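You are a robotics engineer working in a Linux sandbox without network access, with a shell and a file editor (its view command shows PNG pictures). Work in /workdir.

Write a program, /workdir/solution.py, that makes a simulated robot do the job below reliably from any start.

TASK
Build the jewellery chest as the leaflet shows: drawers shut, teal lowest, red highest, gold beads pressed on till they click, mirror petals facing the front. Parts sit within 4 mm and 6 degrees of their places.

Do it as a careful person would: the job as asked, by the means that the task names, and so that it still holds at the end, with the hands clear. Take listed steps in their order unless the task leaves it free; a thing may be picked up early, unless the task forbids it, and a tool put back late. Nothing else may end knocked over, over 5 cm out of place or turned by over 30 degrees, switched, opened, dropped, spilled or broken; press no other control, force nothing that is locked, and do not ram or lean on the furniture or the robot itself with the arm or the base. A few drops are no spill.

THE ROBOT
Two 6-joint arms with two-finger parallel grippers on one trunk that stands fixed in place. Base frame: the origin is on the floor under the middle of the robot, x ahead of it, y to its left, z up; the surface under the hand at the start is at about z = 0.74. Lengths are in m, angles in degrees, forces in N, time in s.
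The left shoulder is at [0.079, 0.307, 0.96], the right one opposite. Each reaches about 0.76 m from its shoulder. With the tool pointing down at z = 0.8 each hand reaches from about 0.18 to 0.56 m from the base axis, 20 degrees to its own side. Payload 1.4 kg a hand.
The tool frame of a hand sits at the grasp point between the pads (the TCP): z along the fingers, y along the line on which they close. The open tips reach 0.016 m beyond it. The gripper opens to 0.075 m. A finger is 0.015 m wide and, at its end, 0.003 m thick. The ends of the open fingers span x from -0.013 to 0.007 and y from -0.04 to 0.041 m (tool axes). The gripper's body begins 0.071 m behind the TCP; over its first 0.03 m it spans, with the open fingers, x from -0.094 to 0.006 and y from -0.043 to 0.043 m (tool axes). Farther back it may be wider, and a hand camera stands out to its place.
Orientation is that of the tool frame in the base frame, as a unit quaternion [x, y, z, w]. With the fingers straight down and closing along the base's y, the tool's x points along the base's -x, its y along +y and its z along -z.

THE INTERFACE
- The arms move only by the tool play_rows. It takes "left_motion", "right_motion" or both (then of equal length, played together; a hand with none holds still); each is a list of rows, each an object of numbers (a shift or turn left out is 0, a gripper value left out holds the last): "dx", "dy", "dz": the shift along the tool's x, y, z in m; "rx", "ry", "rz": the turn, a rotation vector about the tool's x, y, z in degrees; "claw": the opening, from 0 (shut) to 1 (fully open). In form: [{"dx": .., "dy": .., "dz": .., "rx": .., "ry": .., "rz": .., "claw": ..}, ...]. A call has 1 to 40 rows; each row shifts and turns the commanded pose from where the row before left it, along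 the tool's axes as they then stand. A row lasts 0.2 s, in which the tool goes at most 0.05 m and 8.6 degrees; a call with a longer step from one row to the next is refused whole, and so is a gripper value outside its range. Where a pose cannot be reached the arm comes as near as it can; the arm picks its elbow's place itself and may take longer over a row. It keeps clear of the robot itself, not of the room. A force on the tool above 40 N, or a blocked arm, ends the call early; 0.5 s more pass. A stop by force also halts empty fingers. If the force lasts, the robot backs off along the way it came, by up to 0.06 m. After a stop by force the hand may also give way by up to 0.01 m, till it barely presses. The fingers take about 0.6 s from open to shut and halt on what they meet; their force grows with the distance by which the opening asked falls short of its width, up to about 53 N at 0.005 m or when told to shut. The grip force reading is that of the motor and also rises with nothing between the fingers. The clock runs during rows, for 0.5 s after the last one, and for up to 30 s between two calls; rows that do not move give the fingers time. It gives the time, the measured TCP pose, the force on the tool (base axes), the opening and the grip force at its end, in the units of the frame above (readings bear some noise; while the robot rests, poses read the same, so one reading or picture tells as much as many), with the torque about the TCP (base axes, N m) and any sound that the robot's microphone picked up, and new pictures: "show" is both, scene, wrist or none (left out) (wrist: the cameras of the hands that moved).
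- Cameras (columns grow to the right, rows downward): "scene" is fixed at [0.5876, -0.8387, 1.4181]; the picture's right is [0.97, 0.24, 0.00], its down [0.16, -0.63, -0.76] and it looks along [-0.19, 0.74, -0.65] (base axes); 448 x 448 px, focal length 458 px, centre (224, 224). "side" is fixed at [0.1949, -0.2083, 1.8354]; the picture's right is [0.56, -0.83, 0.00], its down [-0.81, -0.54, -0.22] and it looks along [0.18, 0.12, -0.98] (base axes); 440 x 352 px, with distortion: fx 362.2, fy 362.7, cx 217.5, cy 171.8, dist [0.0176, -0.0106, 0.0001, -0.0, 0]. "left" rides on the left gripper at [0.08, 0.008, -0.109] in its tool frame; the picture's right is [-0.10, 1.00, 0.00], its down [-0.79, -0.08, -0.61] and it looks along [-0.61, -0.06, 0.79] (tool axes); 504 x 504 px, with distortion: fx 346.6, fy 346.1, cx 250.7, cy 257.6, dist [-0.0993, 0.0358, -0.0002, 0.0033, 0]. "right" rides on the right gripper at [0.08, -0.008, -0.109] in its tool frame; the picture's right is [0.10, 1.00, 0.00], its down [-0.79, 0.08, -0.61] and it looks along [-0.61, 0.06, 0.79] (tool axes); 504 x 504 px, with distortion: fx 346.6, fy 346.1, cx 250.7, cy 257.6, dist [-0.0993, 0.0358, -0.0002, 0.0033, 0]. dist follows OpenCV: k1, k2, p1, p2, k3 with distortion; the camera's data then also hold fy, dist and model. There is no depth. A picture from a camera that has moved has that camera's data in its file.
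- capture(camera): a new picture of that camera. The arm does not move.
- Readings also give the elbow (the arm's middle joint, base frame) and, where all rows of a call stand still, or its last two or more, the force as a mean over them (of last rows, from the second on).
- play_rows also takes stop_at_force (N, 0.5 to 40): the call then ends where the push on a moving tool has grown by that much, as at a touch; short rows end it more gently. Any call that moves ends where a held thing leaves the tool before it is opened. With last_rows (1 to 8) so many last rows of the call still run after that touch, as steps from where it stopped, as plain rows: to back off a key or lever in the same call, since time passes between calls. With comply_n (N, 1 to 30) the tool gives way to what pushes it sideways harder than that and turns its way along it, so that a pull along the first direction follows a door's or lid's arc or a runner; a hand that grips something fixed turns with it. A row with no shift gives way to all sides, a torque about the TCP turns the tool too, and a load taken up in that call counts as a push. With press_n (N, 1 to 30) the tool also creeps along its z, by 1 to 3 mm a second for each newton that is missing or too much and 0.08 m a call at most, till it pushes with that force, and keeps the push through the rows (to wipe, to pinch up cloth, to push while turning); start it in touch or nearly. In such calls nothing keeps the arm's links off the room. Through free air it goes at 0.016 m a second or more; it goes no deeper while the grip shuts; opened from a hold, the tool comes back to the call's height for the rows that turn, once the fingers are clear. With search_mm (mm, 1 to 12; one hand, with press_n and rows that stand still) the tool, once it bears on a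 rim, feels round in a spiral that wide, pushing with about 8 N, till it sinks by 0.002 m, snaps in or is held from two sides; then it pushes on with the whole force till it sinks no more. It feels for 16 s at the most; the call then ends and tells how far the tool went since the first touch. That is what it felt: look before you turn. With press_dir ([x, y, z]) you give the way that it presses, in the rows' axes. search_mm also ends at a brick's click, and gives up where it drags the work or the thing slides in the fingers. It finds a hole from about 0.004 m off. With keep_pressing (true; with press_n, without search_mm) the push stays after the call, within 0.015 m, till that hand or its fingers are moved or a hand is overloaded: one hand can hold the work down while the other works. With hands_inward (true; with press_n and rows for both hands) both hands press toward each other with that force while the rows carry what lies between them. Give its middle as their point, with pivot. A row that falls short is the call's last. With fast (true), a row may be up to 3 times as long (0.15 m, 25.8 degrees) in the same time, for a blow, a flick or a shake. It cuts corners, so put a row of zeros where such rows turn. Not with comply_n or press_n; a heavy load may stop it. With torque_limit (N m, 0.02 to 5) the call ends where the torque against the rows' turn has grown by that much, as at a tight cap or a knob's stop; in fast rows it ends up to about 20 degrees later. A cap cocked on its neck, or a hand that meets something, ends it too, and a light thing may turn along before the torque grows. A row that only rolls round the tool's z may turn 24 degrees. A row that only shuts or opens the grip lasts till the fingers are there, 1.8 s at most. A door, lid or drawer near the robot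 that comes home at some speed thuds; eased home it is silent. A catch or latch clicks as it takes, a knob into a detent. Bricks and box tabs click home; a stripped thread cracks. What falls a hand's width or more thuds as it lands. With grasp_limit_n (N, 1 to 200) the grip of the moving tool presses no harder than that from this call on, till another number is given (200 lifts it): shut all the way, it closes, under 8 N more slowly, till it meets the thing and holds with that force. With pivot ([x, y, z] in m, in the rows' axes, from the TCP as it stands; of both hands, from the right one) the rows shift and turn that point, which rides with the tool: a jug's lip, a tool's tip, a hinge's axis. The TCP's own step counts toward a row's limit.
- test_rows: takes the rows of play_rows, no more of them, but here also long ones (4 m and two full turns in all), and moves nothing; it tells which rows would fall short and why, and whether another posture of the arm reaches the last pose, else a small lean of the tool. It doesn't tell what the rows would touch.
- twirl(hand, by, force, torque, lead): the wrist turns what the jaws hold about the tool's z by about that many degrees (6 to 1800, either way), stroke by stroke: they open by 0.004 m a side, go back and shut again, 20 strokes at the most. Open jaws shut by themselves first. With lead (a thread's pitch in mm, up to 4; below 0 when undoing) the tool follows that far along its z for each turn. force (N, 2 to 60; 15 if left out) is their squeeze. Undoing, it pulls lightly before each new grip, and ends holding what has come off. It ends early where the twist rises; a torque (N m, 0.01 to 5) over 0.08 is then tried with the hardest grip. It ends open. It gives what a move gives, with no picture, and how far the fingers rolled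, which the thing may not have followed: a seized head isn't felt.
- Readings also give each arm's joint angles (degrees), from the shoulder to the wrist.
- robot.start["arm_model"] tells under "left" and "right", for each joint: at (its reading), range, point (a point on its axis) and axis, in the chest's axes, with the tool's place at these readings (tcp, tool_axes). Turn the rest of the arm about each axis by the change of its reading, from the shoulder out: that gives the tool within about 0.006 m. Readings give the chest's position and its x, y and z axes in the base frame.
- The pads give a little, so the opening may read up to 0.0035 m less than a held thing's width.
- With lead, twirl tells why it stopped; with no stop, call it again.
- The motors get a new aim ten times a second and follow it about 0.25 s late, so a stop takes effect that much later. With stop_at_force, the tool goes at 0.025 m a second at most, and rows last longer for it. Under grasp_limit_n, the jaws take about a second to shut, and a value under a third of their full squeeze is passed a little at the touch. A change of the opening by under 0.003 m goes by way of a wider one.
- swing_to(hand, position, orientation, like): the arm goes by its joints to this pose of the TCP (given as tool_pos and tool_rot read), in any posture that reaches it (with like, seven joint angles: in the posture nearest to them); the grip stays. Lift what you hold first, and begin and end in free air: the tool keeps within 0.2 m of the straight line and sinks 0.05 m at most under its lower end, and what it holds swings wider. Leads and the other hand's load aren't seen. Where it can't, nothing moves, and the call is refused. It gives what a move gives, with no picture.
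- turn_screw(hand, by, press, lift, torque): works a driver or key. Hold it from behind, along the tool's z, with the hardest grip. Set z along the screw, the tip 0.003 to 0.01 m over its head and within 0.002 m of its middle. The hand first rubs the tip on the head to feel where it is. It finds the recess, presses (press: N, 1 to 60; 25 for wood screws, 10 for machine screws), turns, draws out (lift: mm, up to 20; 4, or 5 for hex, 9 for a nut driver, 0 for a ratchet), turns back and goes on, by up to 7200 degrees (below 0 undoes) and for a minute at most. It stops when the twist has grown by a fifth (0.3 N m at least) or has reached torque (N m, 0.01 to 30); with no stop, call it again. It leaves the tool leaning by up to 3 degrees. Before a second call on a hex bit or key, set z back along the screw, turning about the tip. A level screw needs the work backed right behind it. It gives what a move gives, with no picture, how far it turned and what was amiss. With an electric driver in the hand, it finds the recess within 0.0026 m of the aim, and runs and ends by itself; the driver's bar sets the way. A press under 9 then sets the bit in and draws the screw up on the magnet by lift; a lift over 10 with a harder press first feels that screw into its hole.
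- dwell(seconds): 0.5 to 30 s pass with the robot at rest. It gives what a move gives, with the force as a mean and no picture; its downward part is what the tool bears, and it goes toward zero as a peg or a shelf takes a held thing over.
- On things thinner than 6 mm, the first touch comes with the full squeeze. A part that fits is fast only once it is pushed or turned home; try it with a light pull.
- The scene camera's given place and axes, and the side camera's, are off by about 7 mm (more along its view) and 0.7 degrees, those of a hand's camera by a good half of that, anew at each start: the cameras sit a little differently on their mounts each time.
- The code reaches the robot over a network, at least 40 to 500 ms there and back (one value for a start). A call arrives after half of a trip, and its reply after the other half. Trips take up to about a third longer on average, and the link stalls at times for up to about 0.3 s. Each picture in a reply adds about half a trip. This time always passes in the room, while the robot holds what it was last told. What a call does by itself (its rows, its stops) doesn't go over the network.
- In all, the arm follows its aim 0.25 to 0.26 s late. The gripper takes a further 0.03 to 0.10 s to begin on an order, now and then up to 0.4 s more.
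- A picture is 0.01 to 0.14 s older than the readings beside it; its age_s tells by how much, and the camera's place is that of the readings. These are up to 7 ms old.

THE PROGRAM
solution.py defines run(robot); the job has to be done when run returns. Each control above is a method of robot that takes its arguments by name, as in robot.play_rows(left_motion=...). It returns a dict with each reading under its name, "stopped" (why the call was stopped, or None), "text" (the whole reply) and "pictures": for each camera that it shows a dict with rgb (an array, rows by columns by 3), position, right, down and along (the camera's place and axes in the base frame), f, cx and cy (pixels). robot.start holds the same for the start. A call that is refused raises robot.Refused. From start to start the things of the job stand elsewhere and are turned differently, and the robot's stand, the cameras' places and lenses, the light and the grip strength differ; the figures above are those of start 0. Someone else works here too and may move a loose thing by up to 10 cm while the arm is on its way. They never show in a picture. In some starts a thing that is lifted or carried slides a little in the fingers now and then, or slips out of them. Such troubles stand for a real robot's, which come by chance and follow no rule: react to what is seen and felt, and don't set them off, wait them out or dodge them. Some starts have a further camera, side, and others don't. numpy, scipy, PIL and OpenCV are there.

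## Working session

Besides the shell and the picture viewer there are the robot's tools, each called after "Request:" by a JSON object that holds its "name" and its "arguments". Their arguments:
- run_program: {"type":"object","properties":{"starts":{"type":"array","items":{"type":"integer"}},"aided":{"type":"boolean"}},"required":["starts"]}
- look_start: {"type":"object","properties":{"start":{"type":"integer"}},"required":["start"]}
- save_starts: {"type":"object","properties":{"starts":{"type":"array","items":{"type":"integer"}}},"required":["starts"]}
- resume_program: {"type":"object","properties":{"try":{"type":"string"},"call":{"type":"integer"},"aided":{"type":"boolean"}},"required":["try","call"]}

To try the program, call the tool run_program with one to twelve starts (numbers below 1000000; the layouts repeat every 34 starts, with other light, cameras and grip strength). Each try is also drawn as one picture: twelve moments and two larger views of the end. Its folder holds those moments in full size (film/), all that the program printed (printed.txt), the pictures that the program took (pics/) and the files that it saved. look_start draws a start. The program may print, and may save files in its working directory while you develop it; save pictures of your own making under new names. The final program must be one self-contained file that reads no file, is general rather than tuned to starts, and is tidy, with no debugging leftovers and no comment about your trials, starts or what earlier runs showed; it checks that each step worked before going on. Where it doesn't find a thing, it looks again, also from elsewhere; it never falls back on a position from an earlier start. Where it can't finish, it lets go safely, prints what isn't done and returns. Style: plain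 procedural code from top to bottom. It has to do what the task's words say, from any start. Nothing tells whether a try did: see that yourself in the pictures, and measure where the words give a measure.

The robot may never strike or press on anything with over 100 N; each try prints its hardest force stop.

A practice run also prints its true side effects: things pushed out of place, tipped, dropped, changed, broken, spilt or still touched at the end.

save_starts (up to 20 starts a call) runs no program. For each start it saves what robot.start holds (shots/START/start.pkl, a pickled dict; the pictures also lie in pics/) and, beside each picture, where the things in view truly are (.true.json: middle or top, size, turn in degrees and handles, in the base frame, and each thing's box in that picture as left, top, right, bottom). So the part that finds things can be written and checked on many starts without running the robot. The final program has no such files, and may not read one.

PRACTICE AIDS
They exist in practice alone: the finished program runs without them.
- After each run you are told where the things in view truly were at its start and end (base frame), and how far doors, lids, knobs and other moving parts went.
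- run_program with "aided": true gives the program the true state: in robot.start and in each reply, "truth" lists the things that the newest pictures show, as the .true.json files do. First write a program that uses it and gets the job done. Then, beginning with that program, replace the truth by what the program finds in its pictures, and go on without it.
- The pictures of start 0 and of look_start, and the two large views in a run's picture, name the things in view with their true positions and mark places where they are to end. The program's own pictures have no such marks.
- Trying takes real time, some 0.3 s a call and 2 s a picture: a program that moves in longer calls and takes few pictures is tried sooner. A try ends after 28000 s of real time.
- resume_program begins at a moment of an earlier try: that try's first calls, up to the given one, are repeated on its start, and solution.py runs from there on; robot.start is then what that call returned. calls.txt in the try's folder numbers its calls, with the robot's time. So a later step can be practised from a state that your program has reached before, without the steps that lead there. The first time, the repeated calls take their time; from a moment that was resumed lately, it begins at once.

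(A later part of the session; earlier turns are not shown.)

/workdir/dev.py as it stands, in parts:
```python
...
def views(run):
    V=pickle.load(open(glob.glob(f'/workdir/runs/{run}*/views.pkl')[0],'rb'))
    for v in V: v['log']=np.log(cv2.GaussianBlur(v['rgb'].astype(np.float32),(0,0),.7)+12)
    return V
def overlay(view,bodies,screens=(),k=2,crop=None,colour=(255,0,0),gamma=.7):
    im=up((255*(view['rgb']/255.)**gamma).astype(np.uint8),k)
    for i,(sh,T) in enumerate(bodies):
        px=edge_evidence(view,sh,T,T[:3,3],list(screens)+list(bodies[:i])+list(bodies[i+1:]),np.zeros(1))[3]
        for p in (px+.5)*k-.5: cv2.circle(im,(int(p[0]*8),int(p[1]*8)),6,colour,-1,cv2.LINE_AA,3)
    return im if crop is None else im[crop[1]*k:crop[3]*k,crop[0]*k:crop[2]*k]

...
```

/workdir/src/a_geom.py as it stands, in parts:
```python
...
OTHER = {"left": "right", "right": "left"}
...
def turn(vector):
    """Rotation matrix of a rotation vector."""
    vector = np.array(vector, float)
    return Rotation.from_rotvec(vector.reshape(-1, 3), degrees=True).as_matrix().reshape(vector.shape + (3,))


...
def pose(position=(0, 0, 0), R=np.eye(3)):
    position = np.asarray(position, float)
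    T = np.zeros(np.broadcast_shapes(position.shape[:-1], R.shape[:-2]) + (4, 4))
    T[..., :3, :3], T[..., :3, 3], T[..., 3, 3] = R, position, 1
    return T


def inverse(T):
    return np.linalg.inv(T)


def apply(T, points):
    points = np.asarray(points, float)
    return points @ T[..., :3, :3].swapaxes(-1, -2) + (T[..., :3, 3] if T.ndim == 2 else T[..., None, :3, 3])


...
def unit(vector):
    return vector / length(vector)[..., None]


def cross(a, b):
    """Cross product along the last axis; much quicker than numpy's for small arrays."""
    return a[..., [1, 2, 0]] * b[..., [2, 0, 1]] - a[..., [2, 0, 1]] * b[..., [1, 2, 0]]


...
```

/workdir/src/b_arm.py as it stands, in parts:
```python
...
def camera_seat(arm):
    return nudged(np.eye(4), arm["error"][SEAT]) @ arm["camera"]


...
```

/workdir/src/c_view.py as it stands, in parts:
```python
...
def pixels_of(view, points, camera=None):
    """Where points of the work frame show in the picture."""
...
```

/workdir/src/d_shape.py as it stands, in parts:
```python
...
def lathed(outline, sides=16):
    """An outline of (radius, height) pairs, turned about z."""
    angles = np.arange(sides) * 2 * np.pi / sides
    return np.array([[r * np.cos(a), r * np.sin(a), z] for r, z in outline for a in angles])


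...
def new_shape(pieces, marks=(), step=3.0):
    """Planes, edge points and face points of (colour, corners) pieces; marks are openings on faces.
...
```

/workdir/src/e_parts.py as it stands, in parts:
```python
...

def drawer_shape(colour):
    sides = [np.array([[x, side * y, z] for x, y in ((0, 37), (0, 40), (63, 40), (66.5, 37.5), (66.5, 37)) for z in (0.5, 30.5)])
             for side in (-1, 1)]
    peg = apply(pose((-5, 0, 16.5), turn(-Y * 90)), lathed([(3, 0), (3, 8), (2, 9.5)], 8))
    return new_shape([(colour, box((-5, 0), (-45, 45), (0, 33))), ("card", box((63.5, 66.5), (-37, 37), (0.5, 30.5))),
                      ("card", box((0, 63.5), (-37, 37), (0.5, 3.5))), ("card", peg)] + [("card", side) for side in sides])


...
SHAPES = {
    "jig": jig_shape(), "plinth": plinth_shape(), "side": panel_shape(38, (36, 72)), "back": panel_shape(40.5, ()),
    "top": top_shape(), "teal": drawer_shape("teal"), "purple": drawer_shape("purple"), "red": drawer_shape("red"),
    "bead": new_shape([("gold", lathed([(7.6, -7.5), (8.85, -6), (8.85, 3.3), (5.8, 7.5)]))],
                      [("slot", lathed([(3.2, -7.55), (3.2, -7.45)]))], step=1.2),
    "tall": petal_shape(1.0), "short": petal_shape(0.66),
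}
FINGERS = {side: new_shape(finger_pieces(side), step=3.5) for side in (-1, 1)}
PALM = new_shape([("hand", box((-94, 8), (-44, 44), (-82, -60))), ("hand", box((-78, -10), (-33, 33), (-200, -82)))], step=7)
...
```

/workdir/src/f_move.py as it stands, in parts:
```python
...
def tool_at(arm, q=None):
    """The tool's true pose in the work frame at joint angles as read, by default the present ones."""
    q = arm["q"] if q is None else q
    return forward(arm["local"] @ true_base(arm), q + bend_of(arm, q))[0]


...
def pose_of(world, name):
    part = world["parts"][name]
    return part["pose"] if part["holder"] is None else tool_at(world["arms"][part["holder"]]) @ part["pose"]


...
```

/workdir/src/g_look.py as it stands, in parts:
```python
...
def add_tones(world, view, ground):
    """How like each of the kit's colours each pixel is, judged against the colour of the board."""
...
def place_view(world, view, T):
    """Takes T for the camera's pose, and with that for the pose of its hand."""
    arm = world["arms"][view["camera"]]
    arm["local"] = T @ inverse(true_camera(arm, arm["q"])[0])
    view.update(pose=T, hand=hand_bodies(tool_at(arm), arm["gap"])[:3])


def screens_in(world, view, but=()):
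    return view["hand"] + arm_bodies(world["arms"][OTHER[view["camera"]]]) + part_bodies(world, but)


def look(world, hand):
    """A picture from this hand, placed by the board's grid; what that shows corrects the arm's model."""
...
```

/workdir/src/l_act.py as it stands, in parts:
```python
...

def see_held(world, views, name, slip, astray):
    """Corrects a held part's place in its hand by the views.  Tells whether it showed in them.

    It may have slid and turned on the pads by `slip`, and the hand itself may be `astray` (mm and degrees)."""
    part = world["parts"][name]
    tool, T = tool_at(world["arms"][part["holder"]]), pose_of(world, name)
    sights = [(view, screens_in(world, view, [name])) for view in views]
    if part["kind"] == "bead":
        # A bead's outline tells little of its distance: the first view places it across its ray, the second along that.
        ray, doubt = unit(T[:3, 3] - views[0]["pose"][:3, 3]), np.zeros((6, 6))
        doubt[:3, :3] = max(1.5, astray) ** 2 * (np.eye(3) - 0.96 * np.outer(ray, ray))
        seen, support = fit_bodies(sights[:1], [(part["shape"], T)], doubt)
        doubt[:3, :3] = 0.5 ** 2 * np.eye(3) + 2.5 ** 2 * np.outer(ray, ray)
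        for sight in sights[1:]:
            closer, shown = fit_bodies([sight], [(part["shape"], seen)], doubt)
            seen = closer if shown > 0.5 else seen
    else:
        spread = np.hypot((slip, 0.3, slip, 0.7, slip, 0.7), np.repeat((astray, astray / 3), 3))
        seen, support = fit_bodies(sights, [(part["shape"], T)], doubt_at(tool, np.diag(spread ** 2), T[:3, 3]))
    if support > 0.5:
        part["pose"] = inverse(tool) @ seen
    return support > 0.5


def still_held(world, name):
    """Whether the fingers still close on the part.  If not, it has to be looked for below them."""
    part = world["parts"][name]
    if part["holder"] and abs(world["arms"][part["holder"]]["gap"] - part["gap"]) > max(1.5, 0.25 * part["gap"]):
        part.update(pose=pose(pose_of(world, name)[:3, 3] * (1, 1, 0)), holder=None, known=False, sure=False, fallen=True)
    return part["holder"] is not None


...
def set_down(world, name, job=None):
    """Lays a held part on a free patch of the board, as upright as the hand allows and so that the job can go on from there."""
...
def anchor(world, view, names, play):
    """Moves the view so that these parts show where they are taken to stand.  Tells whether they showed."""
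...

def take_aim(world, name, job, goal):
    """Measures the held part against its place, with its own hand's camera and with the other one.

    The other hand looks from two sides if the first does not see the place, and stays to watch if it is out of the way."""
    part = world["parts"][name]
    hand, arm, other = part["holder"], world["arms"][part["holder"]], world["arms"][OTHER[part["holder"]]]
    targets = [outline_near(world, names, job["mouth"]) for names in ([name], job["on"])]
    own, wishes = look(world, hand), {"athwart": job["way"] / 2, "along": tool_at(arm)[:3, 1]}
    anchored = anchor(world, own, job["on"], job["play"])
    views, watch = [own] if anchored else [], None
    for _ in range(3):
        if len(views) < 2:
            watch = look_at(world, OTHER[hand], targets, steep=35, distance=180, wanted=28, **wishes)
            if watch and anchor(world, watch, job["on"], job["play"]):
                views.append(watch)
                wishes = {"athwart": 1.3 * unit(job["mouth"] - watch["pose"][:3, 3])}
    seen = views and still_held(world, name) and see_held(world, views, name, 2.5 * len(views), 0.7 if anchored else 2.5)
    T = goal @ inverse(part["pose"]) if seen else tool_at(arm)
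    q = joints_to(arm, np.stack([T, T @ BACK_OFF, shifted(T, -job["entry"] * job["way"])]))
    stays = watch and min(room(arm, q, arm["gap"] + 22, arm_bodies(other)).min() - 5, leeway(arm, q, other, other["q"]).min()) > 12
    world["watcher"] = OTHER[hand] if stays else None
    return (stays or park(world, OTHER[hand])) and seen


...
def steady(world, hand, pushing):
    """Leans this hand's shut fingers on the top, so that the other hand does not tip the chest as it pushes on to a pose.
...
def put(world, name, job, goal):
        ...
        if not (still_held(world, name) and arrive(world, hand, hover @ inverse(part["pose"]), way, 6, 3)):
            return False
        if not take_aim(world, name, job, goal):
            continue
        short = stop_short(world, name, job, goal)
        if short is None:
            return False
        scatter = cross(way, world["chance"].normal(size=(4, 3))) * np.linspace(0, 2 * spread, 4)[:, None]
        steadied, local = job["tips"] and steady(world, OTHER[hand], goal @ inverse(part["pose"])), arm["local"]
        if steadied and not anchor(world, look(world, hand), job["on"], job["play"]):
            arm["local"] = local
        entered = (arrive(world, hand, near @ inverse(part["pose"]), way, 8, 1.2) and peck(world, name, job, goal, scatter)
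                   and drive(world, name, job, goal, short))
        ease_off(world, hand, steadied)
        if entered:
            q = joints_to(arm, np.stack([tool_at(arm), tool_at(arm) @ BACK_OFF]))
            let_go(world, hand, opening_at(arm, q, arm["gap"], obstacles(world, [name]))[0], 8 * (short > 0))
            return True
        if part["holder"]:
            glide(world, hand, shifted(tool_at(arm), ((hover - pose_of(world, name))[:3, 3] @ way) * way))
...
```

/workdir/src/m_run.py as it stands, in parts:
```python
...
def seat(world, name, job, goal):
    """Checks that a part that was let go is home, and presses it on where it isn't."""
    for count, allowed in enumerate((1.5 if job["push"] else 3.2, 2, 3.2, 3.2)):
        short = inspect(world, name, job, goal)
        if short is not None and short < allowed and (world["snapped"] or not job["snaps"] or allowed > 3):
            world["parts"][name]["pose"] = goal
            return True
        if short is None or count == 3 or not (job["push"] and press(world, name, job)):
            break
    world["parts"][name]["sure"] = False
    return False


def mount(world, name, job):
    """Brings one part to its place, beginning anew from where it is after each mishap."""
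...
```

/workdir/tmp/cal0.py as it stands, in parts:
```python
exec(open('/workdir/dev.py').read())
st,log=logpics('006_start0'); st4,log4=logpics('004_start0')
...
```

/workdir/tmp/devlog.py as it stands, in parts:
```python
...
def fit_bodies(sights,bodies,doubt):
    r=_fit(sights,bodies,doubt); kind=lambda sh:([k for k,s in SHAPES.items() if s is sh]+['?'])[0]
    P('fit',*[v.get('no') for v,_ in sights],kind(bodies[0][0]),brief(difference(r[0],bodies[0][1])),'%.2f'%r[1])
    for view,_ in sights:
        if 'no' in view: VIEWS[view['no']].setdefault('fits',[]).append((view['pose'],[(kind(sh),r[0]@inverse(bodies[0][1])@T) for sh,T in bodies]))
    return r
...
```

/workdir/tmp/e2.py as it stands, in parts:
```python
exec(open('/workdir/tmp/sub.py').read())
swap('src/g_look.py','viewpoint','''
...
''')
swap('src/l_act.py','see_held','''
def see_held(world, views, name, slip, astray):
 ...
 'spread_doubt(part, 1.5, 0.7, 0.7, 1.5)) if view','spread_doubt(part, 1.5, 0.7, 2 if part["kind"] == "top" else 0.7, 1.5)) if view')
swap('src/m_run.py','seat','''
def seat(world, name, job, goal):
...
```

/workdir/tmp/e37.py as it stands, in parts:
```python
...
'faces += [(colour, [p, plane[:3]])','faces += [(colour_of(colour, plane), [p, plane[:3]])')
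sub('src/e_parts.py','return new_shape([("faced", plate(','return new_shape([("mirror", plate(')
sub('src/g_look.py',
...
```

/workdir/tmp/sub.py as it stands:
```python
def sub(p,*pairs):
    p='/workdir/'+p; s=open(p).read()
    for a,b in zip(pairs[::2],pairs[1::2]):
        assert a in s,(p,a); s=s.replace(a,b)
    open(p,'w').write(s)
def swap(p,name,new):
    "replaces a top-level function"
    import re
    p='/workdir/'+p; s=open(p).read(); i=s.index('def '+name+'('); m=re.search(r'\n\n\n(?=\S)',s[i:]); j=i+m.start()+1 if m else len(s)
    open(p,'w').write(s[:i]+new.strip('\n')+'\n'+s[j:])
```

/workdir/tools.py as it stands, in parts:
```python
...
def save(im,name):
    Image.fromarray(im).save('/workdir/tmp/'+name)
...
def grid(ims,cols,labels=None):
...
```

```bash
cd /workdir; ls runs/039_start187 runs/039_start187/pics | head -30; ls runs/039_start187/pics | wc -l; cat runs/039_start187/pics/$(ls runs/039_start187/pics | grep json | sed -n 20p); cat dev.py; sed -n 20,127p src/b_arm.py; sed -n 1,70p src/d_shape.py
```

```text
runs/039_start187:
calls.txt
check.pkl
film.png
log.txt
printed.txt
solution.py
0
import sys,glob; sys.path.insert(0,'/workdir')
from tools import *
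for _f in sorted(glob.glob('/workdir/src/*.py')): exec(compile(open(_f).read(),_f,'exec'),globals())
np.set_printoptions(suppress=True,precision=2,linewidth=200)
def rect(view,origin,u,v,nu,nv,res=.25,tick=10):
    "image with rows along -v, columns along u; nu=(min,max)"
    U,V=np.meshgrid(np.arange(nu[0],nu[1],res),np.arange(nv[1],nv[0],-res))
    P=np.array(origin,float)+U[...,None]*np.array(u)+V[...,None]*np.array(v)
    q=pixels_of(view,P).astype(np.float32)
    im=cv2.remap(view['rgb'],q[...,0],q[...,1],cv2.INTER_CUBIC)
    im=(255*(im/255.)**.75).astype(np.uint8)
    for a in range(int(np.ceil(nu[0]/tick))*tick,int(nu[1]),tick):
        c=int(round((a-nu[0])/res)); cv2.putText(im,str(a),(c-8,12),0,.35,(255,0,0))
        for b in range(int(np.ceil(nv[0]/tick))*tick,int(nv[1]),tick):
            r=int(round((nv[1]-b)/res)); cv2.drawMarker(im,(c,r),(255,0,0),cv2.MARKER_CROSS,4)
    for b in range(int(np.ceil(nv[0]/tick))*tick,int(nv[1]),tick): cv2.putText(im,str(b),(0,int(round((nv[1]-b)/res))+4),0,.35,(255,0,0))
    return im
def views(run):
    V=pickle.load(open(glob.glob(f'/workdir/runs/{run}*/views.pkl')[0],'rb'))
    for v in V: v['log']=np.log(cv2.GaussianBlur(v['rgb'].astype(np.float32),(0,0),.7)+12)
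    return V
def overlay(view,bodies,screens=(),k=2,crop=None,colour=(255,0,0),gamma=.7):
    im=up((255*(view['rgb']/255.)**gamma).astype(np.uint8),k)
    for i,(sh,T) in enumerate(bodies):
        px=edge_evidence(view,sh,T,T[:3,3],list(screens)+list(bodies[:i])+list(bodies[i+1:]),np.zeros(1))[3]
        for p in (px+.5)*k-.5: cv2.circle(im,(int(p[0]*8),int(p[1]*8)),6,colour,-1,cv2.LINE_AA,3)
    return im if crop is None else im[crop[1]*k:crop[3]*k,crop[0]*k:crop[2]*k]

def revive(v):
    "world and view of a saved look"
    st=pickle.loads(pickle.dumps(v['state'])); w=dict(st); w['parts']={n:dict(p,shape=SHAPES[p['kind']]) for n,p in st['parts'].items()}
    v=dict(v); a=w['arms'][v['camera']]; v['hand']=hand_bodies(tool_at(a),a['gap'])[:3]; add_tones(w,v,v['ground']); return w,v
def shown(v,k=1,crop=None,model=False):
    "saved view with its fits drawn"
    w,v=revive(v); im=up((255*(v['rgb']/255.)**.7).astype(np.uint8),k)
    F=[(v['pose'],[(p['kind'],pose_of(w,n)) for n,p in w['parts'].items() if p['known']])] if model else v.get('fits',[])
    for (T,bodies),col in zip(F,[(255,0,0),(0,255,0),(0,80,255),(255,255,0)]*3):
        u=dict(v,pose=T); B=[(SHAPES[n],P) for n,P in bodies]
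        for i,(sh,P) in enumerate(B):
            px=edge_evidence(u,sh,P,P[:3,3],B[:i]+B[i+1:]+v['hand'],np.zeros(1))[3]
            for p in (px+.5)*k-.5: cv2.circle(im,(int(p[0]*8),int(p[1]*8)),5,col,-1,cv2.LINE_AA,3)
    return im if crop is None else im[int(crop[1]*k):int(crop[3]*k),int(crop[0]*k):int(crop[2]*k)]


def new_arm(start, hand):
    chest = pose(1000 * np.array(start["chest position"]), np.array(start["chest axes"], float).T)
    foot = apply(chest, 1000 * np.array(start["arm_model"][hand]["point"][0]) * [1, 1, 0])
    reading = read_pose(start, hand)
    return {"name": hand, "foot": pose(foot, turn(turn_of(chest))), "board": np.eye(4),
            "camera": inverse(reading) @ given_pose(start["pictures"][hand]),
            "error": USUAL_ERROR.copy(), "usual": USUAL_ERROR.copy(), "doubt": np.diag(ERROR_SPREAD ** 2),
            "spread": ERROR_SPREAD.copy(), "sightings": []}


def read_pose(reply, hand):
    return pose(1000 * np.array(reply[hand + "_tool_pos"]), Rotation.from_quat(reply[hand + "_tool_rot"]).as_matrix())


def given_pose(picture):
    axes = np.array([picture["right"], picture["down"], picture["along"]], float).T
    return pose(1000 * np.array(picture["position"], float), turn(turn_of(axes)))


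def forward(base, q):
    """Tool pose at joint angles q, and the pose of each link with its origin in its joint."""
    turns, T, links = pose(R=turn(np.asarray(q)[..., None] * AXES)), base, []
    for i in range(6):
        links.append(T @ turns[..., i, :, :])
        T = links[-1] @ pose(LINKS[i])
    return T @ pose(R=TOOL), np.stack(links, -3)


def joints_for(base, T):
    """Joint angles for a tool pose.  Beyond reach the elbow's angle goes on past straight."""
    T = inverse(base) @ T @ pose(R=TOOL.T) @ pose(-LINKS[5])
    x, y, z = np.moveaxis(T[..., :3, 3], -1, 0)
    swivel = np.degrees(np.arctan2(y, x))
    R = turn(-swivel[..., None] * Z) @ T[..., :3, :3]
    dip, side = np.arctan2(-R[..., 2, 0], R[..., 0, 0]), np.arcsin(np.clip(R[..., 1, 0], -1, 1))
    roll = np.arctan2(-R[..., 1, 2], R[..., 1, 1])
    out, up = np.hypot(x, y) - LINKS[0, 0] - LINKS[3, 0] * np.cos(dip), z + LINKS[3, 0] * np.sin(dip)
    upper, fore = length(LINKS[1]), length(LINKS[2])
    cosine = (out ** 2 + up ** 2 - upper ** 2 - fore ** 2) / (2 * upper * fore)
    bend = np.arccos(np.clip(cosine, -1, 1))
    shoulder = np.degrees(np.arctan2(out, up) - np.arctan2(fore * np.sin(bend), upper + fore * np.cos(bend)))
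    elbow = np.degrees(bend) + STRAIGHT_ELBOW
    return np.stack([swivel, shoulder, elbow - 100 * np.maximum(cosine - 1, 0), np.degrees(dip) - shoulder - elbow,
                     np.degrees(side), np.degrees(roll)], -1)


def reach_of(q):
    """How far the wrist is from the first joint's axis.  Near that axis the arm moves erratically."""
    dips = np.radians(np.cumsum(q[..., 1:4], -1))
    return LINKS[0, 0] + np.cos(dips) @ LINKS[1:4, 0] + np.sin(dips) @ LINKS[1:4, 2]


def gravity_torques(q):
    tool, links = forward(np.eye(4), q)
    points, axes = links[..., :3, 3], (links[..., :3, :3] @ AXES[..., None])[..., 0]
    shares = np.array([[0, .5, .5, 0, 0, 0], [0, 0, .5, .5, 0, 0], [0, 0, 0, .3, .7, 0], [0, 0, 0, 0, 0, 1]])
    centres = np.concatenate([shares @ points, apply(tool, [[-40, 0, -90]])], -2)
    borne = np.triu(np.ones((6, 5)), -1) * 9.81 * np.array([1.3, 1.0, 0.4, 0.4, 0.6])
    return (axes * cross(borne @ centres - borne.sum(1)[:, None] * points, -Z)).sum(-1) / 1000


def true_base(arm):
    return inverse(arm["board"]) @ nudged(arm["foot"], arm["error"][BASE])


def bend_of(arm, q):
    """How far the joints truly are from their readings."""
    return arm["error"][OFFSET] + arm["error"][SAG] * gravity_torques(q)


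def camera_seat(arm):
    return nudged(np.eye(4), arm["error"][SEAT]) @ arm["camera"]


def twists(points, axes, at):
    """Shift of the point `at` and turn, per degree about each of the axes (as columns)."""
    return np.vstack([np.radians(cross(axes, at - points)).T, axes.T])


def true_camera(arm, q):
    """The camera's pose in the work frame at joint angles as read, and its slopes by the errors."""
    base = true_base(arm)
    tool, links = forward(base, q + bend_of(arm, q))
    camera = tool @ camera_seat(arm)
    by_joint = twists(links[:, :3, 3], (links[:, :3, :3] @ AXES[..., None])[..., 0], camera[:3, 3])
    outer = inverse(arm["board"])[:3, :3]
    by_base, by_seat = (np.hstack([np.vstack([R, 0 * R]), twists(T[None, :3, 3], R.T, camera[:3, 3])])
                        for T, R in ((base, outer), (tool, tool[:3, :3])))
    return camera, np.hstack([by_joint, by_joint * gravity_torques(q), by_base, by_seat])


def learn_errors(arm):
    """Fits the arm's errors to all sightings: camera poses found on the board, with their weights."""
    for _ in range(4):
        H = np.diag(arm["spread"] ** -2.0)
        g = H @ (arm["usual"] - arm["error"])
        for q, seen, weight in arm["sightings"]:
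            camera, A = true_camera(arm, q)
            miss = difference(seen, camera)
            trust = 1 / (1 + miss @ weight @ miss / 30) if len(arm["sightings"]) > 4 else 1
            H, g = H + trust * A.T @ weight @ A, g + trust * A.T @ weight @ miss
        step = np.linalg.solve(H, g)
        arm["error"] = arm["error"] + step
        if np.abs(step).max() < 0.2:
            break
    arm["doubt"] = np.linalg.inv(H)


# ---------------------------------------------------------------- shapes made of convex pieces

def box(x, y, z):
    return np.array([[a, b, c] for a in x for b in y for c in z], float)


def plate(outline, y):
    """An outline of (half width, height) pairs, mirrored in x, between two values of y."""
    return np.array([[side * half, b, z] for half, z in outline for side in (-1, 1) for b in y], float)


def lathed(outline, sides=16):
    """An outline of (radius, height) pairs, turned about z."""
    angles = np.arange(sides) * 2 * np.pi / sides
    return np.array([[r * np.cos(a), r * np.sin(a), z] for r, z in outline for a in angles])


def spaced(a, b, step):
    count = max(1, int(round(length(b - a) / step)))
    return a + (np.arange(count)[:, None] + 0.5) / count * (b - a)


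def colour_of(colour, normal):
    """A piece that is "faced" is so on its two broad sides, one with a "mirror" on its front; the rest is plain card."""
    return "card" if {"faced": abs(normal[1]), "mirror": -normal[1]}.get(colour, 1) < 0.9 else colour


def new_shape(pieces, marks=(), step=3.0):
    """Planes, edge points and face points of (colour, corners) pieces; marks are openings on faces.

    A row of edges holds a point, the edge's direction, and the normals of the two faces there."""
    planes, edges, faces = [], [], []
    for colour, corners in list(pieces) + list(marks):
        hull = ConvexHull(corners)
        normals, own = hull.equations[:, :3], np.unique(hull.equations.round(5) + 0.0, axis=0)
        planes.append(own)
        for i, triangle in enumerate(hull.simplices):
            for k, j in enumerate(hull.neighbors[i]):
                a, b = corners[np.delete(triangle, k)]
                if j > i and normals[i] @ normals[j] < 0.999 and length(b - a) > 0.8:
                    colours = [colour_of(colour, normal) for normal in normals[[i, j]]]
                    edges += [(len(planes) - 1, colours, [p, unit(b - a), normals[i], normals[j]]) for p in spaced(a, b, step)]
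        for plane in own if len(planes) <= len(pieces) else []:
            rim = corners[np.abs(corners @ plane[:3] + plane[3]) < 0.01]
            u = unit(rim[1] - rim[0])
            axes = np.array([u, cross(plane[:3], u)])
            low, high = ((rim - rim[0]) @ axes.T).min(0), ((rim - rim[0]) @ axes.T).max(0)
            spots = np.stack(np.meshgrid(*[spaced(low[[k]], high[[k]], 2 * step) for k in (0, 1)]), -1).reshape(-1, 2)
            spots = rim[0] + spots @ axes
            spots = spots[(spots @ own[:, :3].T + own[:, 3]).max(1) < 0.01]
            faces += [(colour_of(colour, plane), [p, plane[:3]]) for p in (spots if len(spots) else [rim.mean(0)])]
    most = max(map(len, planes))
    corners = np.vstack([corners for _, corners in pieces])
    shape = {"planes": np.array([np.resize(own, (most, 4)) for own in planes[:len(pieces)]]),
             "pieces": [each for _, each in pieces], "corners": corners, "low": corners.min(0), "high": corners.max(0)}
    owner, colours, edges = (np.array(column) for column in zip(*edges))
    across = 0.3 * (edges[:, 2] - edges[:, 3])
    bare = np.minimum(distance_to(shape, edges[:, 0] + across), distance_to(shape, edges[:, 0] - across)) > 0.001
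    bare |= (owner >= len(pieces)) & (distance_to(shape, edges[:, 0]) > 0.01)
    shape["edges"], shape["edge colours"] = edges[bare], colours[bare]
    colours, faces = (np.array(column) for column in zip(*faces))
    bare = distance_to(shape, faces[:, 0] + 0.2 * faces[:, 1]) > 0.1
    shape["faces"], shape["face colours"] = faces[bare], colours[bare]
    shape["skin"] = np.vstack([corners, shape["edges"][::2, 0], shape["faces"][::2, 0]])
    return shape


def centre_of(shape):ls: cannot access 'runs/039_start187/pics': No such file or directory
ls: cannot access 'runs/039_start187/pics': No such file or directory
ls: cannot access 'runs/039_start187/pics': No such file or directory
cat: runs/039_start187/pics/: No such file or directory
```

```bash
cd /workdir; ls -la runs/*/views.pkl | awk '{print $5/1e6, $9}'; df -h . | tail -1; for d in runs/03[0-6]*; do n=$(grep -c '> take_aim.*bead' $d/log.txt); [ -f $d/views.pkl ] && echo $d $n; done
```

```text
9.16135 runs/009_start0/views.pkl
15.2673 runs/010_start0/views.pkl
21.3751 runs/011_start1/views.pkl
16.796 runs/012_start1/views.pkl
5e-06 runs/013_start1/views.pkl
34.3493 runs/014_start1/views.pkl
5e-06 runs/015_start1/views.pkl
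5.47093 runs/016_start0/views.pkl
17.2914 runs/017_start0/views.pkl
9.54475 runs/018_start0/views.pkl
39.4483 runs/019_start0/views.pkl
8.78206 runs/020_start0/views.pkl
12.7964 runs/021_start0/views.pkl
16.9351 runs/022_start0/views.pkl
6.48425 runs/023_start0/views.pkl
7.32953 runs/024_start0/views.pkl
23.6378 runs/025_start0/views.pkl
5e-06 runs/027_start0/views.pkl
5e-06 runs/027_start2/views.pkl
5e-06 runs/027_start3/views.pkl
5e-06 runs/027_start9/views.pkl
16.5049 runs/028_start2/views.pkl
20.4665 runs/028_start3/views.pkl
25.2532 runs/028_start9/views.pkl
7.33983 runs/029_start0/views.pkl
29.2519 runs/030_start34/views.pkl
38.0085 runs/030_start42/views.pkl
35.6489 runs/031_start35/views.pkl
30.0279 runs/031_start36/views.pkl
22.0452 runs/031_start41/views.pkl
9.40512 runs/033_start69/views.pkl
9.40512 runs/033_start70/views.pkl
9.40511 runs/033_start72/views.pkl
10.1924 runs/033_start75/views.pkl
35.6746 runs/034_start75/views.pkl
28.4113 runs/036_start114/views.pkl
29.9984 runs/036_start119/views.pkl
37.4487 runs/038_start1/views.pkl
31.0457 runs/038_start2/views.pkl
/dev/vda        252G  2.4G   79G   3% /
runs/030_start34 0
runs/030_start42 0
runs/031_start35 0
runs/031_start36 0
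runs/031_start41 0
runs/033_start69 0
runs/033_start70 0
runs/033_start72 0
runs/033_start75 0
runs/034_start75 0
runs/036_start114 0
runs/036_start119 0grep: runs/032_start0/log.txt: No such file or directory
```

```bash
cd /workdir; cat > tmp/t70.py <<'E'
exec(open('/workdir/dev.py').read())
ims=[]
for r,ks in (('029_start0',range(3,9)),('024_start0',range(2,8))):
    V=views(r)
    for k in ks:
        im=(255*(V[k]['rgb']/255.)**.7).astype(np.uint8).copy(); cv2.putText(im,f'{r}#{k}',(5,20),0,.6,(255,0,0),2); ims.append(cv2.resize(im,(400,400)))
save(grid(ims,4),'b1.png')
E
python tmp/t70.py
```

```text
(no output)
```

View /workdir/tmp/b1.png

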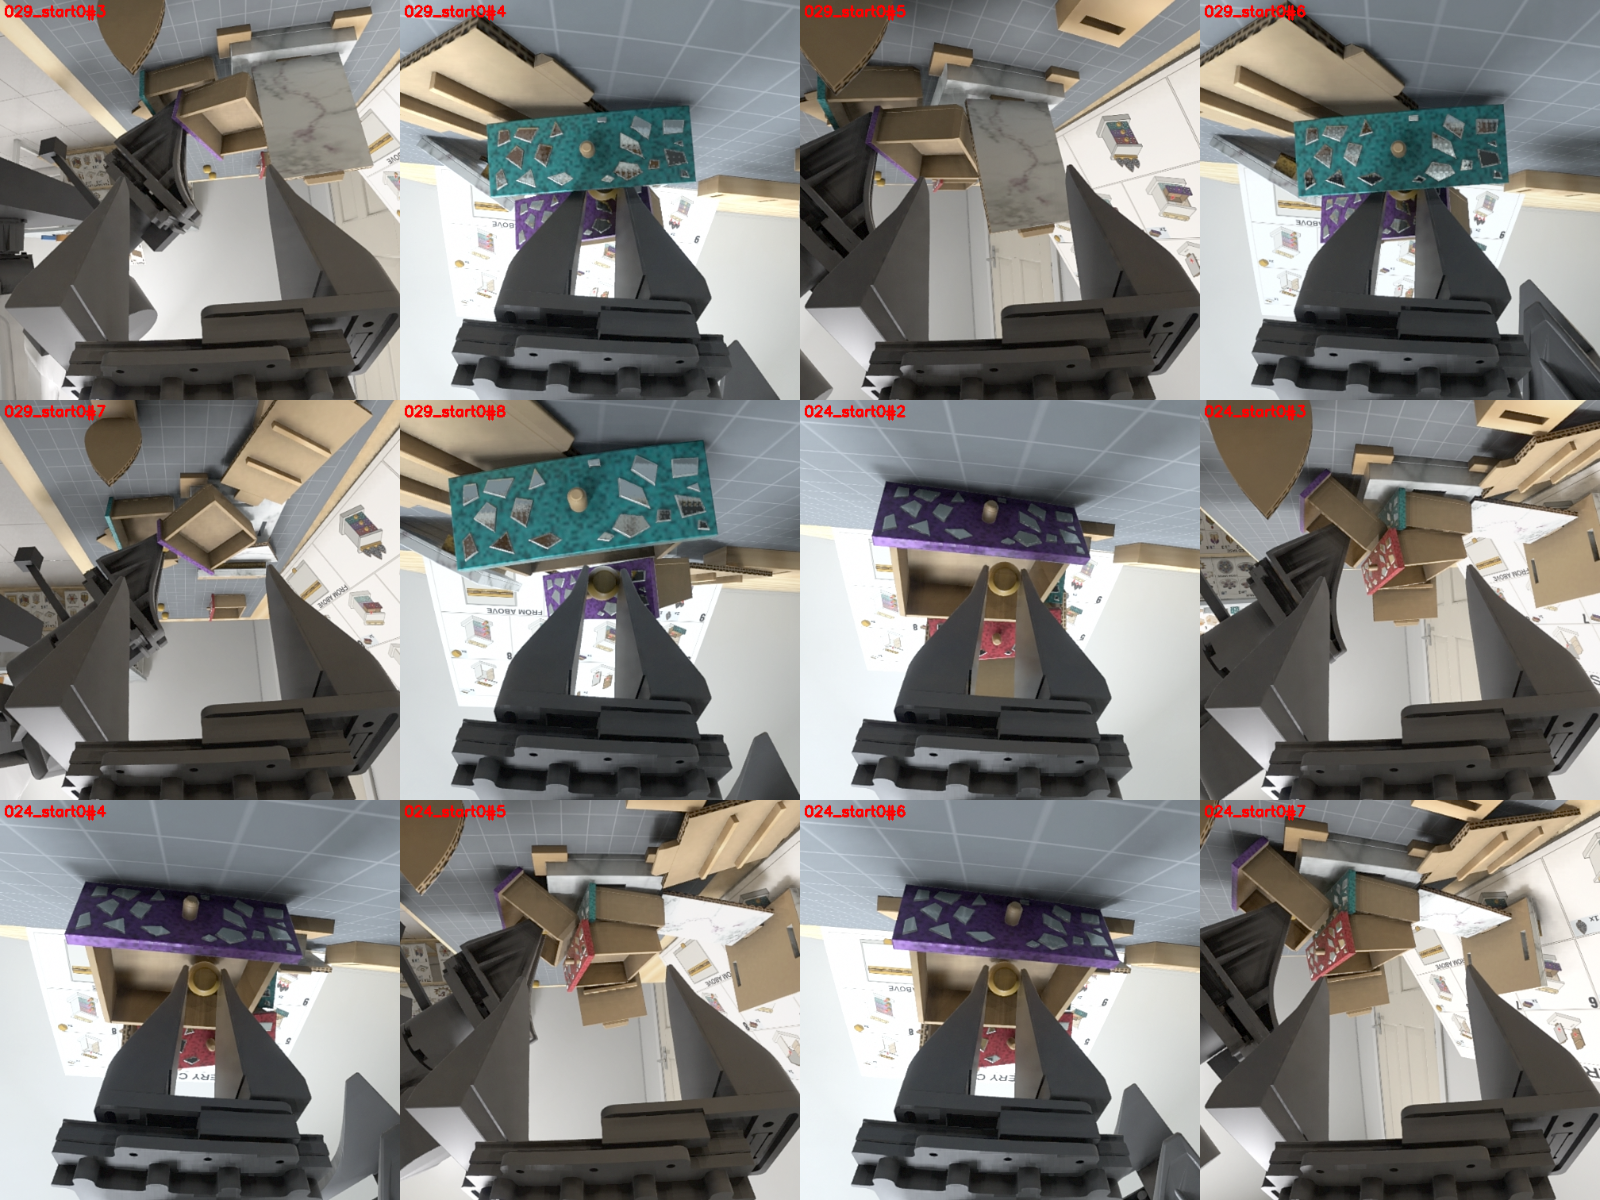

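```bash
cd /workdir; cat > tmp/t71.py <<'E'
exec(open('/workdir/dev.py').read())
PEG=new_shape([("card", apply(pose((-5, 0, 16.5), turn(-Y * 90)), lathed([(3, 0), (3, 8), (2, 9.5)], 12)))],step=1)
s=504/400
cases=[('029_start0',4,'teal',[(87,123),(290,104),(297,189),(91,196)]),('029_start0',8,'teal',[(49,78),(306,40),(317,133),(53,171)]),('024_start0',2,'purple',[(86,82),(270,103),(291,158),(73,137)]),('024_start0',4,'purple',[(87,84),(285,101),(301,152),(66,134)])]
ims=[]; ch=np.random.default_rng(0)
for r,k,kind,px in cases:
    v=dict(views(r)[k]); add_tones({},v,v['ground'])
    P=np.array([(-5,-45,0),(-5,45,0),(-5,45,33),(-5,-45,33)],float)
    ok,rv,tv=cv2.solvePnP(P,np.array(px,float)*s,v['lens'],v['dist'],flags=cv2.SOLVEPNP_IPPE)
    v['pose']=inverse(pose(tv.ravel(),cv2.Rodrigues(rv)[0]))
    T,sup=fit_bodies([(v,[])],[(SHAPES[kind],np.eye(4))],np.diag([3,1.5,1.5,2,5,3.])**2)
    v['pose']=inverse(T)@v['pose']; print(r,k,'eye',v['pose'][:3,3],sup)
    ray=unit(np.array((-10,0,16.5))-v['pose'][:3,3]); D=np.zeros((6,6)); D[:3,:3]=1.2**2*(np.eye(3)-np.outer(ray,ray))
    for _ in range(4):
        e=cross(ray,ch.normal(size=3))*1.3
        T,sup=fit_bodies([(v,[])],[(PEG,pose(e))],D); print('   ',e,T[:3,3],round(sup,2))
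    c=pixels_of(v,np.array((-10,0,16.5))).astype(int)
    ims.append(overlay(v,[(PEG,T)],k=8,crop=(c[0]-25,c[1]-25,c[0]+25,c[1]+25)))
save(grid(ims,4),'b1.png')
E
python tmp/t71.py
```

```text
029_start0 4 eye [-121.49   24.48   28.67] 0.6562483848827004
    [-0.2  -0.83 -0.13] [ 0.51  2.78 -0.95] 0.58
    [-0.17 -0.47 -0.65] [ 0.51  2.79 -0.97] 0.58
    [0.33 0.71 1.56] [ 0.52  2.81 -0.93] 0.55
    [-0.1   0.12 -1.14] [ 0.51  2.8  -0.95] 0.58
029_start0 8 eye [-98.26   8.22  46.51] 0.6693244855540582
    [ 0.05  2.5  -0.53] [0.07 0.55 0.05] 0.77
    [-0.19  0.69 -0.75] [0.07 0.52 0.05] 0.75
    [ 0.45 -0.01  1.33] [0.07 0.51 0.07] 0.75
    [-0.32 -1.   -0.66] [0.06 0.51 0.05] 0.75
024_start0 2 eye [-87.22 -20.55 107.11] 0.6886539826974374
    [-0.07 -0.26 -0.12] [ 0.62 -0.01  0.53] 0.74
    [-0.4   0.72 -0.18] [ 0.63 -0.06  0.52] 0.72
    [-0.24  1.12  0.05] [ 0.63 -0.06  0.53] 0.72
    [ 0.29 -0.82  0.06] [ 0.64 -0.07  0.53] 0.72
024_start0 4 eye [-76.82  -7.69 108.4 ] 0.73527814931614
    [-0.07  0.09 -0.04] [0.63 0.03 0.46] 0.75
    [-1.19 -2.72 -1.09] [ 0.61 -0.02  0.44] 0.77
    [ 0.84 -1.61  0.48] [ 0.64 -0.    0.46] 0.77
    [ 1.7  -1.17  1.14] [0.64 0.01 0.47] 0.77
```

View /workdir/tmp/b1.png

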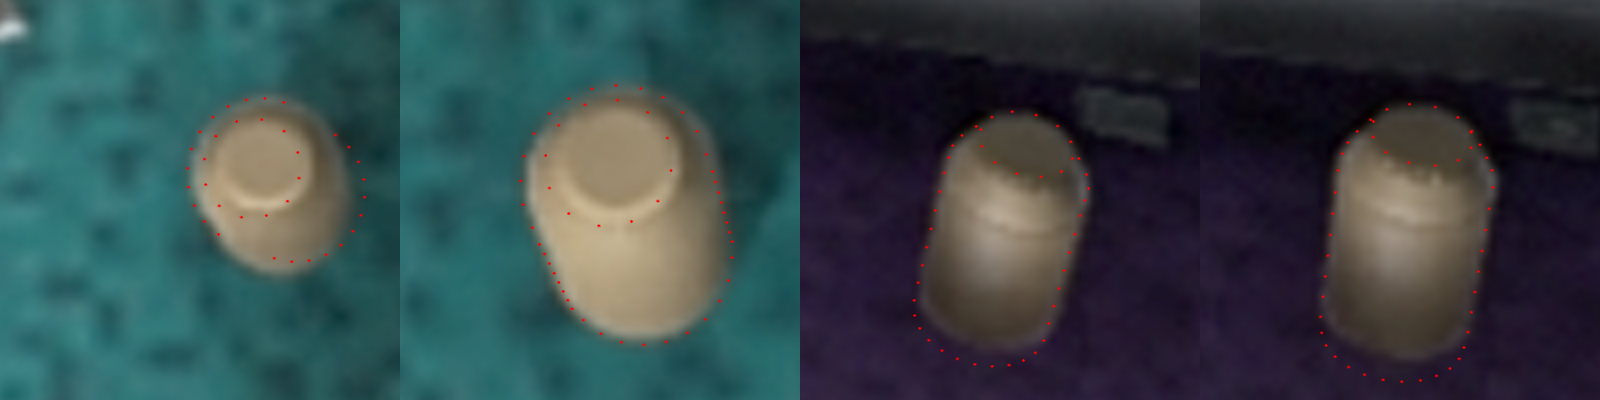

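```bash
cd /workdir; cat > tmp/t72.py <<'E'
exec(open('/workdir/dev.py').read())
def peg(o): return new_shape([("card", apply(pose((-5, 0, 16.5), turn(-Y * 90)), lathed(o, 12)))],step=1)
s=504/400
cases=[('029_start0',8,'teal',[(49,78),(306,40),(317,133),(53,171)]),('024_start0',2,'purple',[(86,82),(270,103),(291,158),(73,137)]),('024_start0',4,'purple',[(87,84),(285,101),(301,152),(66,134)])]
VS=[]
for r,k,kind,px in cases:
    v=dict(views(r)[k]); add_tones({},v,v['ground'])
    P=np.array([(-5,-45,0),(-5,45,0),(-5,45,33),(-5,-45,33)],float)
    ok,rv,tv=cv2.solvePnP(P,np.array(px,float)*s,v['lens'],v['dist'],flags=cv2.SOLVEPNP_IPPE)
    v['pose']=inverse(pose(tv.ravel(),cv2.Rodrigues(rv)[0]))
    T,sup=fit_bodies([(v,[])],[(SHAPES[kind],np.eye(4))],np.diag([3,1.5,1.5,2,5,3.])**2)
    v['pose']=inverse(T)@v['pose']; VS.append(v)
res=[]
for L in (8,8.5,9,9.5):
  for t in (1.5,2,2.5):
    for r in (3,3.15):
      S=peg([(3,0),(r,L-t),(2,L)]); out=[]
      for v in VS:
        ray=unit(np.array((-10,0,16.5))-v['pose'][:3,3]); D=np.zeros((6,6)); D[:3,:3]=1.2**2*(np.eye(3)-np.outer(ray,ray))
        out.append(fit_bodies([(v,[])],[(S,np.eye(4))],D))
      res.append((np.mean([o[1] for o in out]),L,t,r,S,out)); print(L,t,r,np.array([o[1] for o in out]),[o[0][:3,3] for o in out])
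_,L,t,r,S,out=max(res,key=lambda e:e[0]); ims=[]
for v,(T,_) in zip(VS,out):
    c=pixels_of(v,np.array((-10,0,16.5))).astype(int)
    ims.append(overlay(v,[(S,T)],k=8,crop=(c[0]-25,c[1]-25,c[0]+25,c[1]+25)))
save(grid(ims,3),'b1.png')
E
python tmp/t72.py | cut -c1-150 | sed 's/array//g'
```

```text
8 1.5 3 [0.5  0.77 0.86] [([0.05, 0.38, 0.05]), ([0.  , 0.3 , 0.07]), ([-0.16, -0.08, -0.13])]
8 1.5 3.15 [0.65 0.96 0.95] [([-0.05,  0.58, -0.32]), ([-0.16,  0.08, -0.12]), ([-0.17,  0.08, -0.12])]
8 2 3 [0.5  0.88 0.88] [([0.05, 0.37, 0.06]), ([0.04, 0.17, 0.07]), ([-0.16, -0.09, -0.12])]
8 2 3.15 [0.59 0.93 0.86] [([0.06, 0.49, 0.03]), ([0.04, 0.1 , 0.06]), ([-0.11,  0.04, -0.08])]
8 2.5 3 [0.52 0.75 0.82] [([0.06, 0.37, 0.07]), ([-0.03, -0.05, -0.03]), ([-0.13, -0.06, -0.1 ])]
8 2.5 3.15 [0.57 0.84 0.8 ] [([0.06, 0.48, 0.04]), ([0.04, 0.12, 0.06]), ([-0.11,  0.05, -0.08])]
8.5 1.5 3 [0.61 0.9  0.93] [([0.05, 0.39, 0.03]), ([0.06, 0.03, 0.06]), ([-0.05,  0.08, -0.03])]
8.5 1.5 3.15 [0.8  0.91 0.95] [([ 0.02,  0.56, -0.1 ]), ([0.08, 0.05, 0.08]), ([-0.03,  0.07, -0.01])]
8.5 2 3 [0.61 0.9  0.92] [([-0.11,  0.61, -0.48]), ([0.07, 0.04, 0.07]), ([-0.05, -0.01, -0.03])]
8.5 2 3.15 [0.63 0.9  0.92] [([-0.05,  0.57, -0.3 ]), ([0.06, 0.05, 0.07]), ([-0.05,  0.05, -0.03])]
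8.5 2.5 3 [0.52 0.9  0.86] [([0.05, 0.37, 0.06]), ([0.07, 0.08, 0.08]), ([-0.05, -0.02, -0.04])]
8.5 2.5 3.15 [0.59 0.9  0.9 ] [([0.05, 0.49, 0.02]), ([0.07, 0.07, 0.08]), ([-0.05,  0.05, -0.03])]
9 1.5 3 [0.72 0.91 0.77] [([0.05, 0.46, 0.02]), ([0.25, 0.03, 0.22]), ([0.27, 0.08, 0.2 ])]
9 1.5 3.15 [0.81 0.89 0.77] [([0.06, 0.58, 0.02]), ([0.35, 0.  , 0.3 ]), ([0.32, 0.05, 0.24])]
9 2 3 [0.67 0.83 0.74] [([-0.04,  0.61, -0.29]), ([0.11, 0.05, 0.1 ]), ([-0.06,  0.06, -0.04])]
9 2 3.15 [0.8  0.85 0.83] [([ 0.02,  0.56, -0.09]), ([0.17, 0.07, 0.16]), ([0.21, 0.05, 0.16])]
9 2.5 3 [0.5  0.83 0.74] [([0.05, 0.37, 0.06]), ([0.09, 0.05, 0.09]), ([-0.06,  0.05, -0.04])]
9 2.5 3.15 [0.7  0.83 0.75] [([-0.06,  0.57, -0.33]), ([0.1 , 0.06, 0.1 ]), ([-0.06,  0.07, -0.04])]
9.5 1.5 3 [0.75 0.7  0.77] [([0.07, 0.51, 0.06]), ([ 0.64, -0.08,  0.53]), ([0.63, 0.02, 0.46])]
9.5 1.5 3.15 [0.81 0.73 0.78] [([0.11, 0.62, 0.17]), ([ 0.68, -0.05,  0.57]), ([0.68, 0.02, 0.49])]
9.5 2 3 [0.74 0.71 0.76] [([ 0.04,  0.48, -0.02]), ([0.11, 0.16, 0.13]), ([-0.09,  0.14, -0.05])]
9.5 2 3.15 [0.81 0.68 0.74] [([0.06, 0.58, 0.02]), ([0.11, 0.1 , 0.12]), ([-0.07,  0.1 , -0.04])]
9.5 2.5 3 [0.66 0.7  0.81] [([-0.05,  0.61, -0.31]), ([0.1 , 0.11, 0.11]), ([-0.08,  0.05, -0.06])]
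9.5 2.5 3.15 [0.85 0.71 0.76] [([ 0.01,  0.57, -0.13]), ([0.13, 0.08, 0.13]), ([-0.06,  0.07, -0.04])]
```

View /workdir/tmp/b1.png

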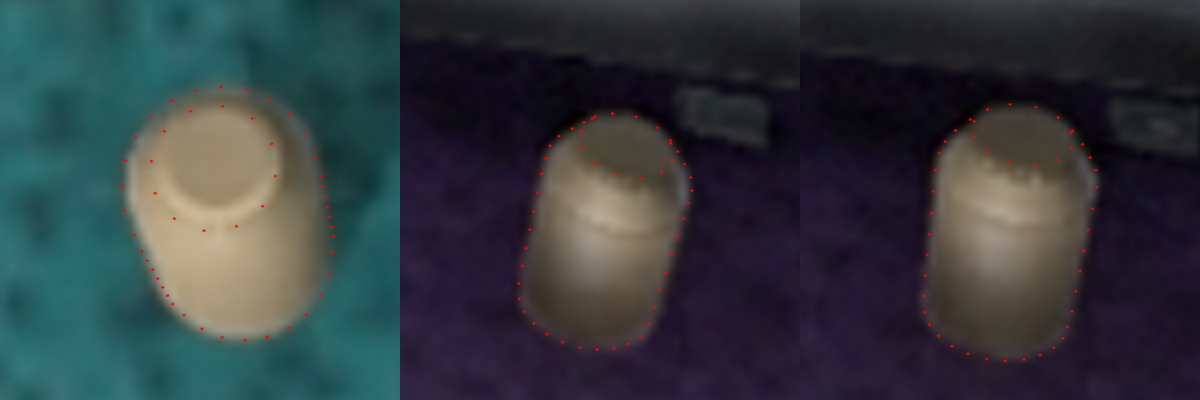

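```bash
cd /workdir; cat > tmp/e1.py <<'E'
exec(open('/workdir/tmp/sub.py').read())
sub('src/e_parts.py','''def drawer_shape(colour):
''','''def peg_piece(sides):
    return "card", apply(pose((-5, 0, 16.5), turn(-Y * 90)), lathed([(3, 0), (3.15, 7.1), (2, 8.6)], sides))


def drawer_shape(colour):
''','''    peg = apply(pose((-5, 0, 16.5), turn(-Y * 90)), lathed([(3, 0), (3, 8), (2, 9.5)], 8))
''','','("card", peg)]','peg_piece(8)]',
'FINGERS = {','PEG = new_shape([peg_piece(12)], step=1)\nFINGERS = {')
sub('src/l_act.py','''def see_held(''','''def ray_doubt(view, point, across, along):
    """A doubt about a shift of the point, across and along the view's ray to it."""
    ray = unit(point - view["pose"][:3, 3])
    return np.pad(across ** 2 * np.eye(3) + (along ** 2 - across ** 2) * np.outer(ray, ray), (0, 3))


def see_held(''',
'''        ray, doubt = unit(T[:3, 3] - views[0]["pose"][:3, 3]), np.zeros((6, 6))
        doubt[:3, :3] = max(1.5, astray) ** 2 * (np.eye(3) - 0.96 * np.outer(ray, ray))
        seen, support = fit_bodies(sights[:1], [(part["shape"], T)], doubt)
        doubt[:3, :3] = 0.5 ** 2 * np.eye(3) + 2.5 ** 2 * np.outer(ray, ray)
        for sight in sights[1:]:
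            closer, shown = fit_bodies([sight], [(part["shape"], seen)], doubt)
''','''        seen, support = fit_bodies(sights[:1], [(part["shape"], T)], ray_doubt(views[0], T[:3, 3], max(1.5, astray), 0.3))
        for sight in sights[1:]:
            closer, shown = fit_bodies([sight], [(part["shape"], seen)], ray_doubt(views[0], T[:3, 3], 0.5, 2.5))
''',
'''def take_aim(''','''def sight_peg(world, view, job):
    """Moves the view across its ray so that the peg for a bead shows just where it is taken to be."""
    T = pose_of(world, job["on"][0])
    seen, support = fit_bodies([(view, screens_in(world, view, job["on"]))], [(PEG, T)], ray_doubt(view, job["mouth"], 1.3, 0))
    if support > 0.5:
        place_view(world, view, T @ inverse(seen) @ view["pose"])


def take_aim(''',
'''    views, watch = [own] if anchored else [], None
''','''    if anchored and job["snaps"]:
        sight_peg(world, own, job)
    views, watch = [own] if anchored else [], None
''',
'''        steadied, local = job["tips"] and steady(world, OTHER[hand], goal @ inverse(part["pose"])), arm["local"]
        if steadied and not anchor(world, look(world, hand), job["on"], job["play"]):
            arm["local"] = local
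''','''        steadied = job["tips"] and steady(world, OTHER[hand], goal @ inverse(part["pose"]))
        if steadied:
            camera, view = tool_at(arm) @ camera_seat(arm), look(world, hand)
            place_view(world, view, camera)
            sight_peg(world, view, job)
''')
sub('src/m_run.py','''                return True
    return False


def run''','''                return True
            if job["snaps"] and still_held(world, name):
                # A bead that was pressed in vain may have turned in the fingers, which does not show there.
                set_down(world, name, job)
    return False


def run''')
E
python tmp/e1.py; grep -l "left the" runs/*/log.txt; for f in $(grep -l "left the" runs/*/log.txt); do echo "## $f"; grep -v 'stroke\|fit \|look#' $f | grep -B4 -A2 "left the" | cut -c1-200; done | head -90
```

```text
runs/036_start106/log.txt
runs/037_start148/log.txt
## runs/036_start106/log.txt
1038 > pick first short petal
 1056 > grip first short petal 48.64
  1062 claw right 0.00 -> 26.70
1064 > put first short petal T[20.5 -36.5 152.5 0 0 -90]
 1069 !! stopped in row 17 (right hand): the held thing left the tool; the commanded pose is now the measured one ['heard: thud', 'stopped in row 17 (right hand): the held thing left the tool; the com
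 1069 travel FAILED right
1069 < put False 
## runs/037_start148/log.txt
811 > pick second bead
 822 > grip second bead 40.00
  832 claw right 0.00 -> 16.40
834 > put second bead T[-49 0 74.5 -46.7 -80.9 46.7]
 839 !! stopped in row 16 (right hand): the held thing left the tool; the commanded pose is now the measured one ['heard: thud', 'stopped in row 16 (right hand): the held thing left the tool; the comm
 839 travel FAILED right
839 < put False 
--
1222 > pick tall petal
 1238 > grip tall petal 27.50
  1250 claw right 0.00 -> 6.40
1253 > hand_over tall petal
 1260 !! stopped in row 26 (right hand): the held thing left the tool; the commanded pose is now the measured one ['heard: thud', 'stopped in row 26 (right hand): the held thing left the tool; the com
 1260 travel FAILED right
1260 < hand_over False 
```

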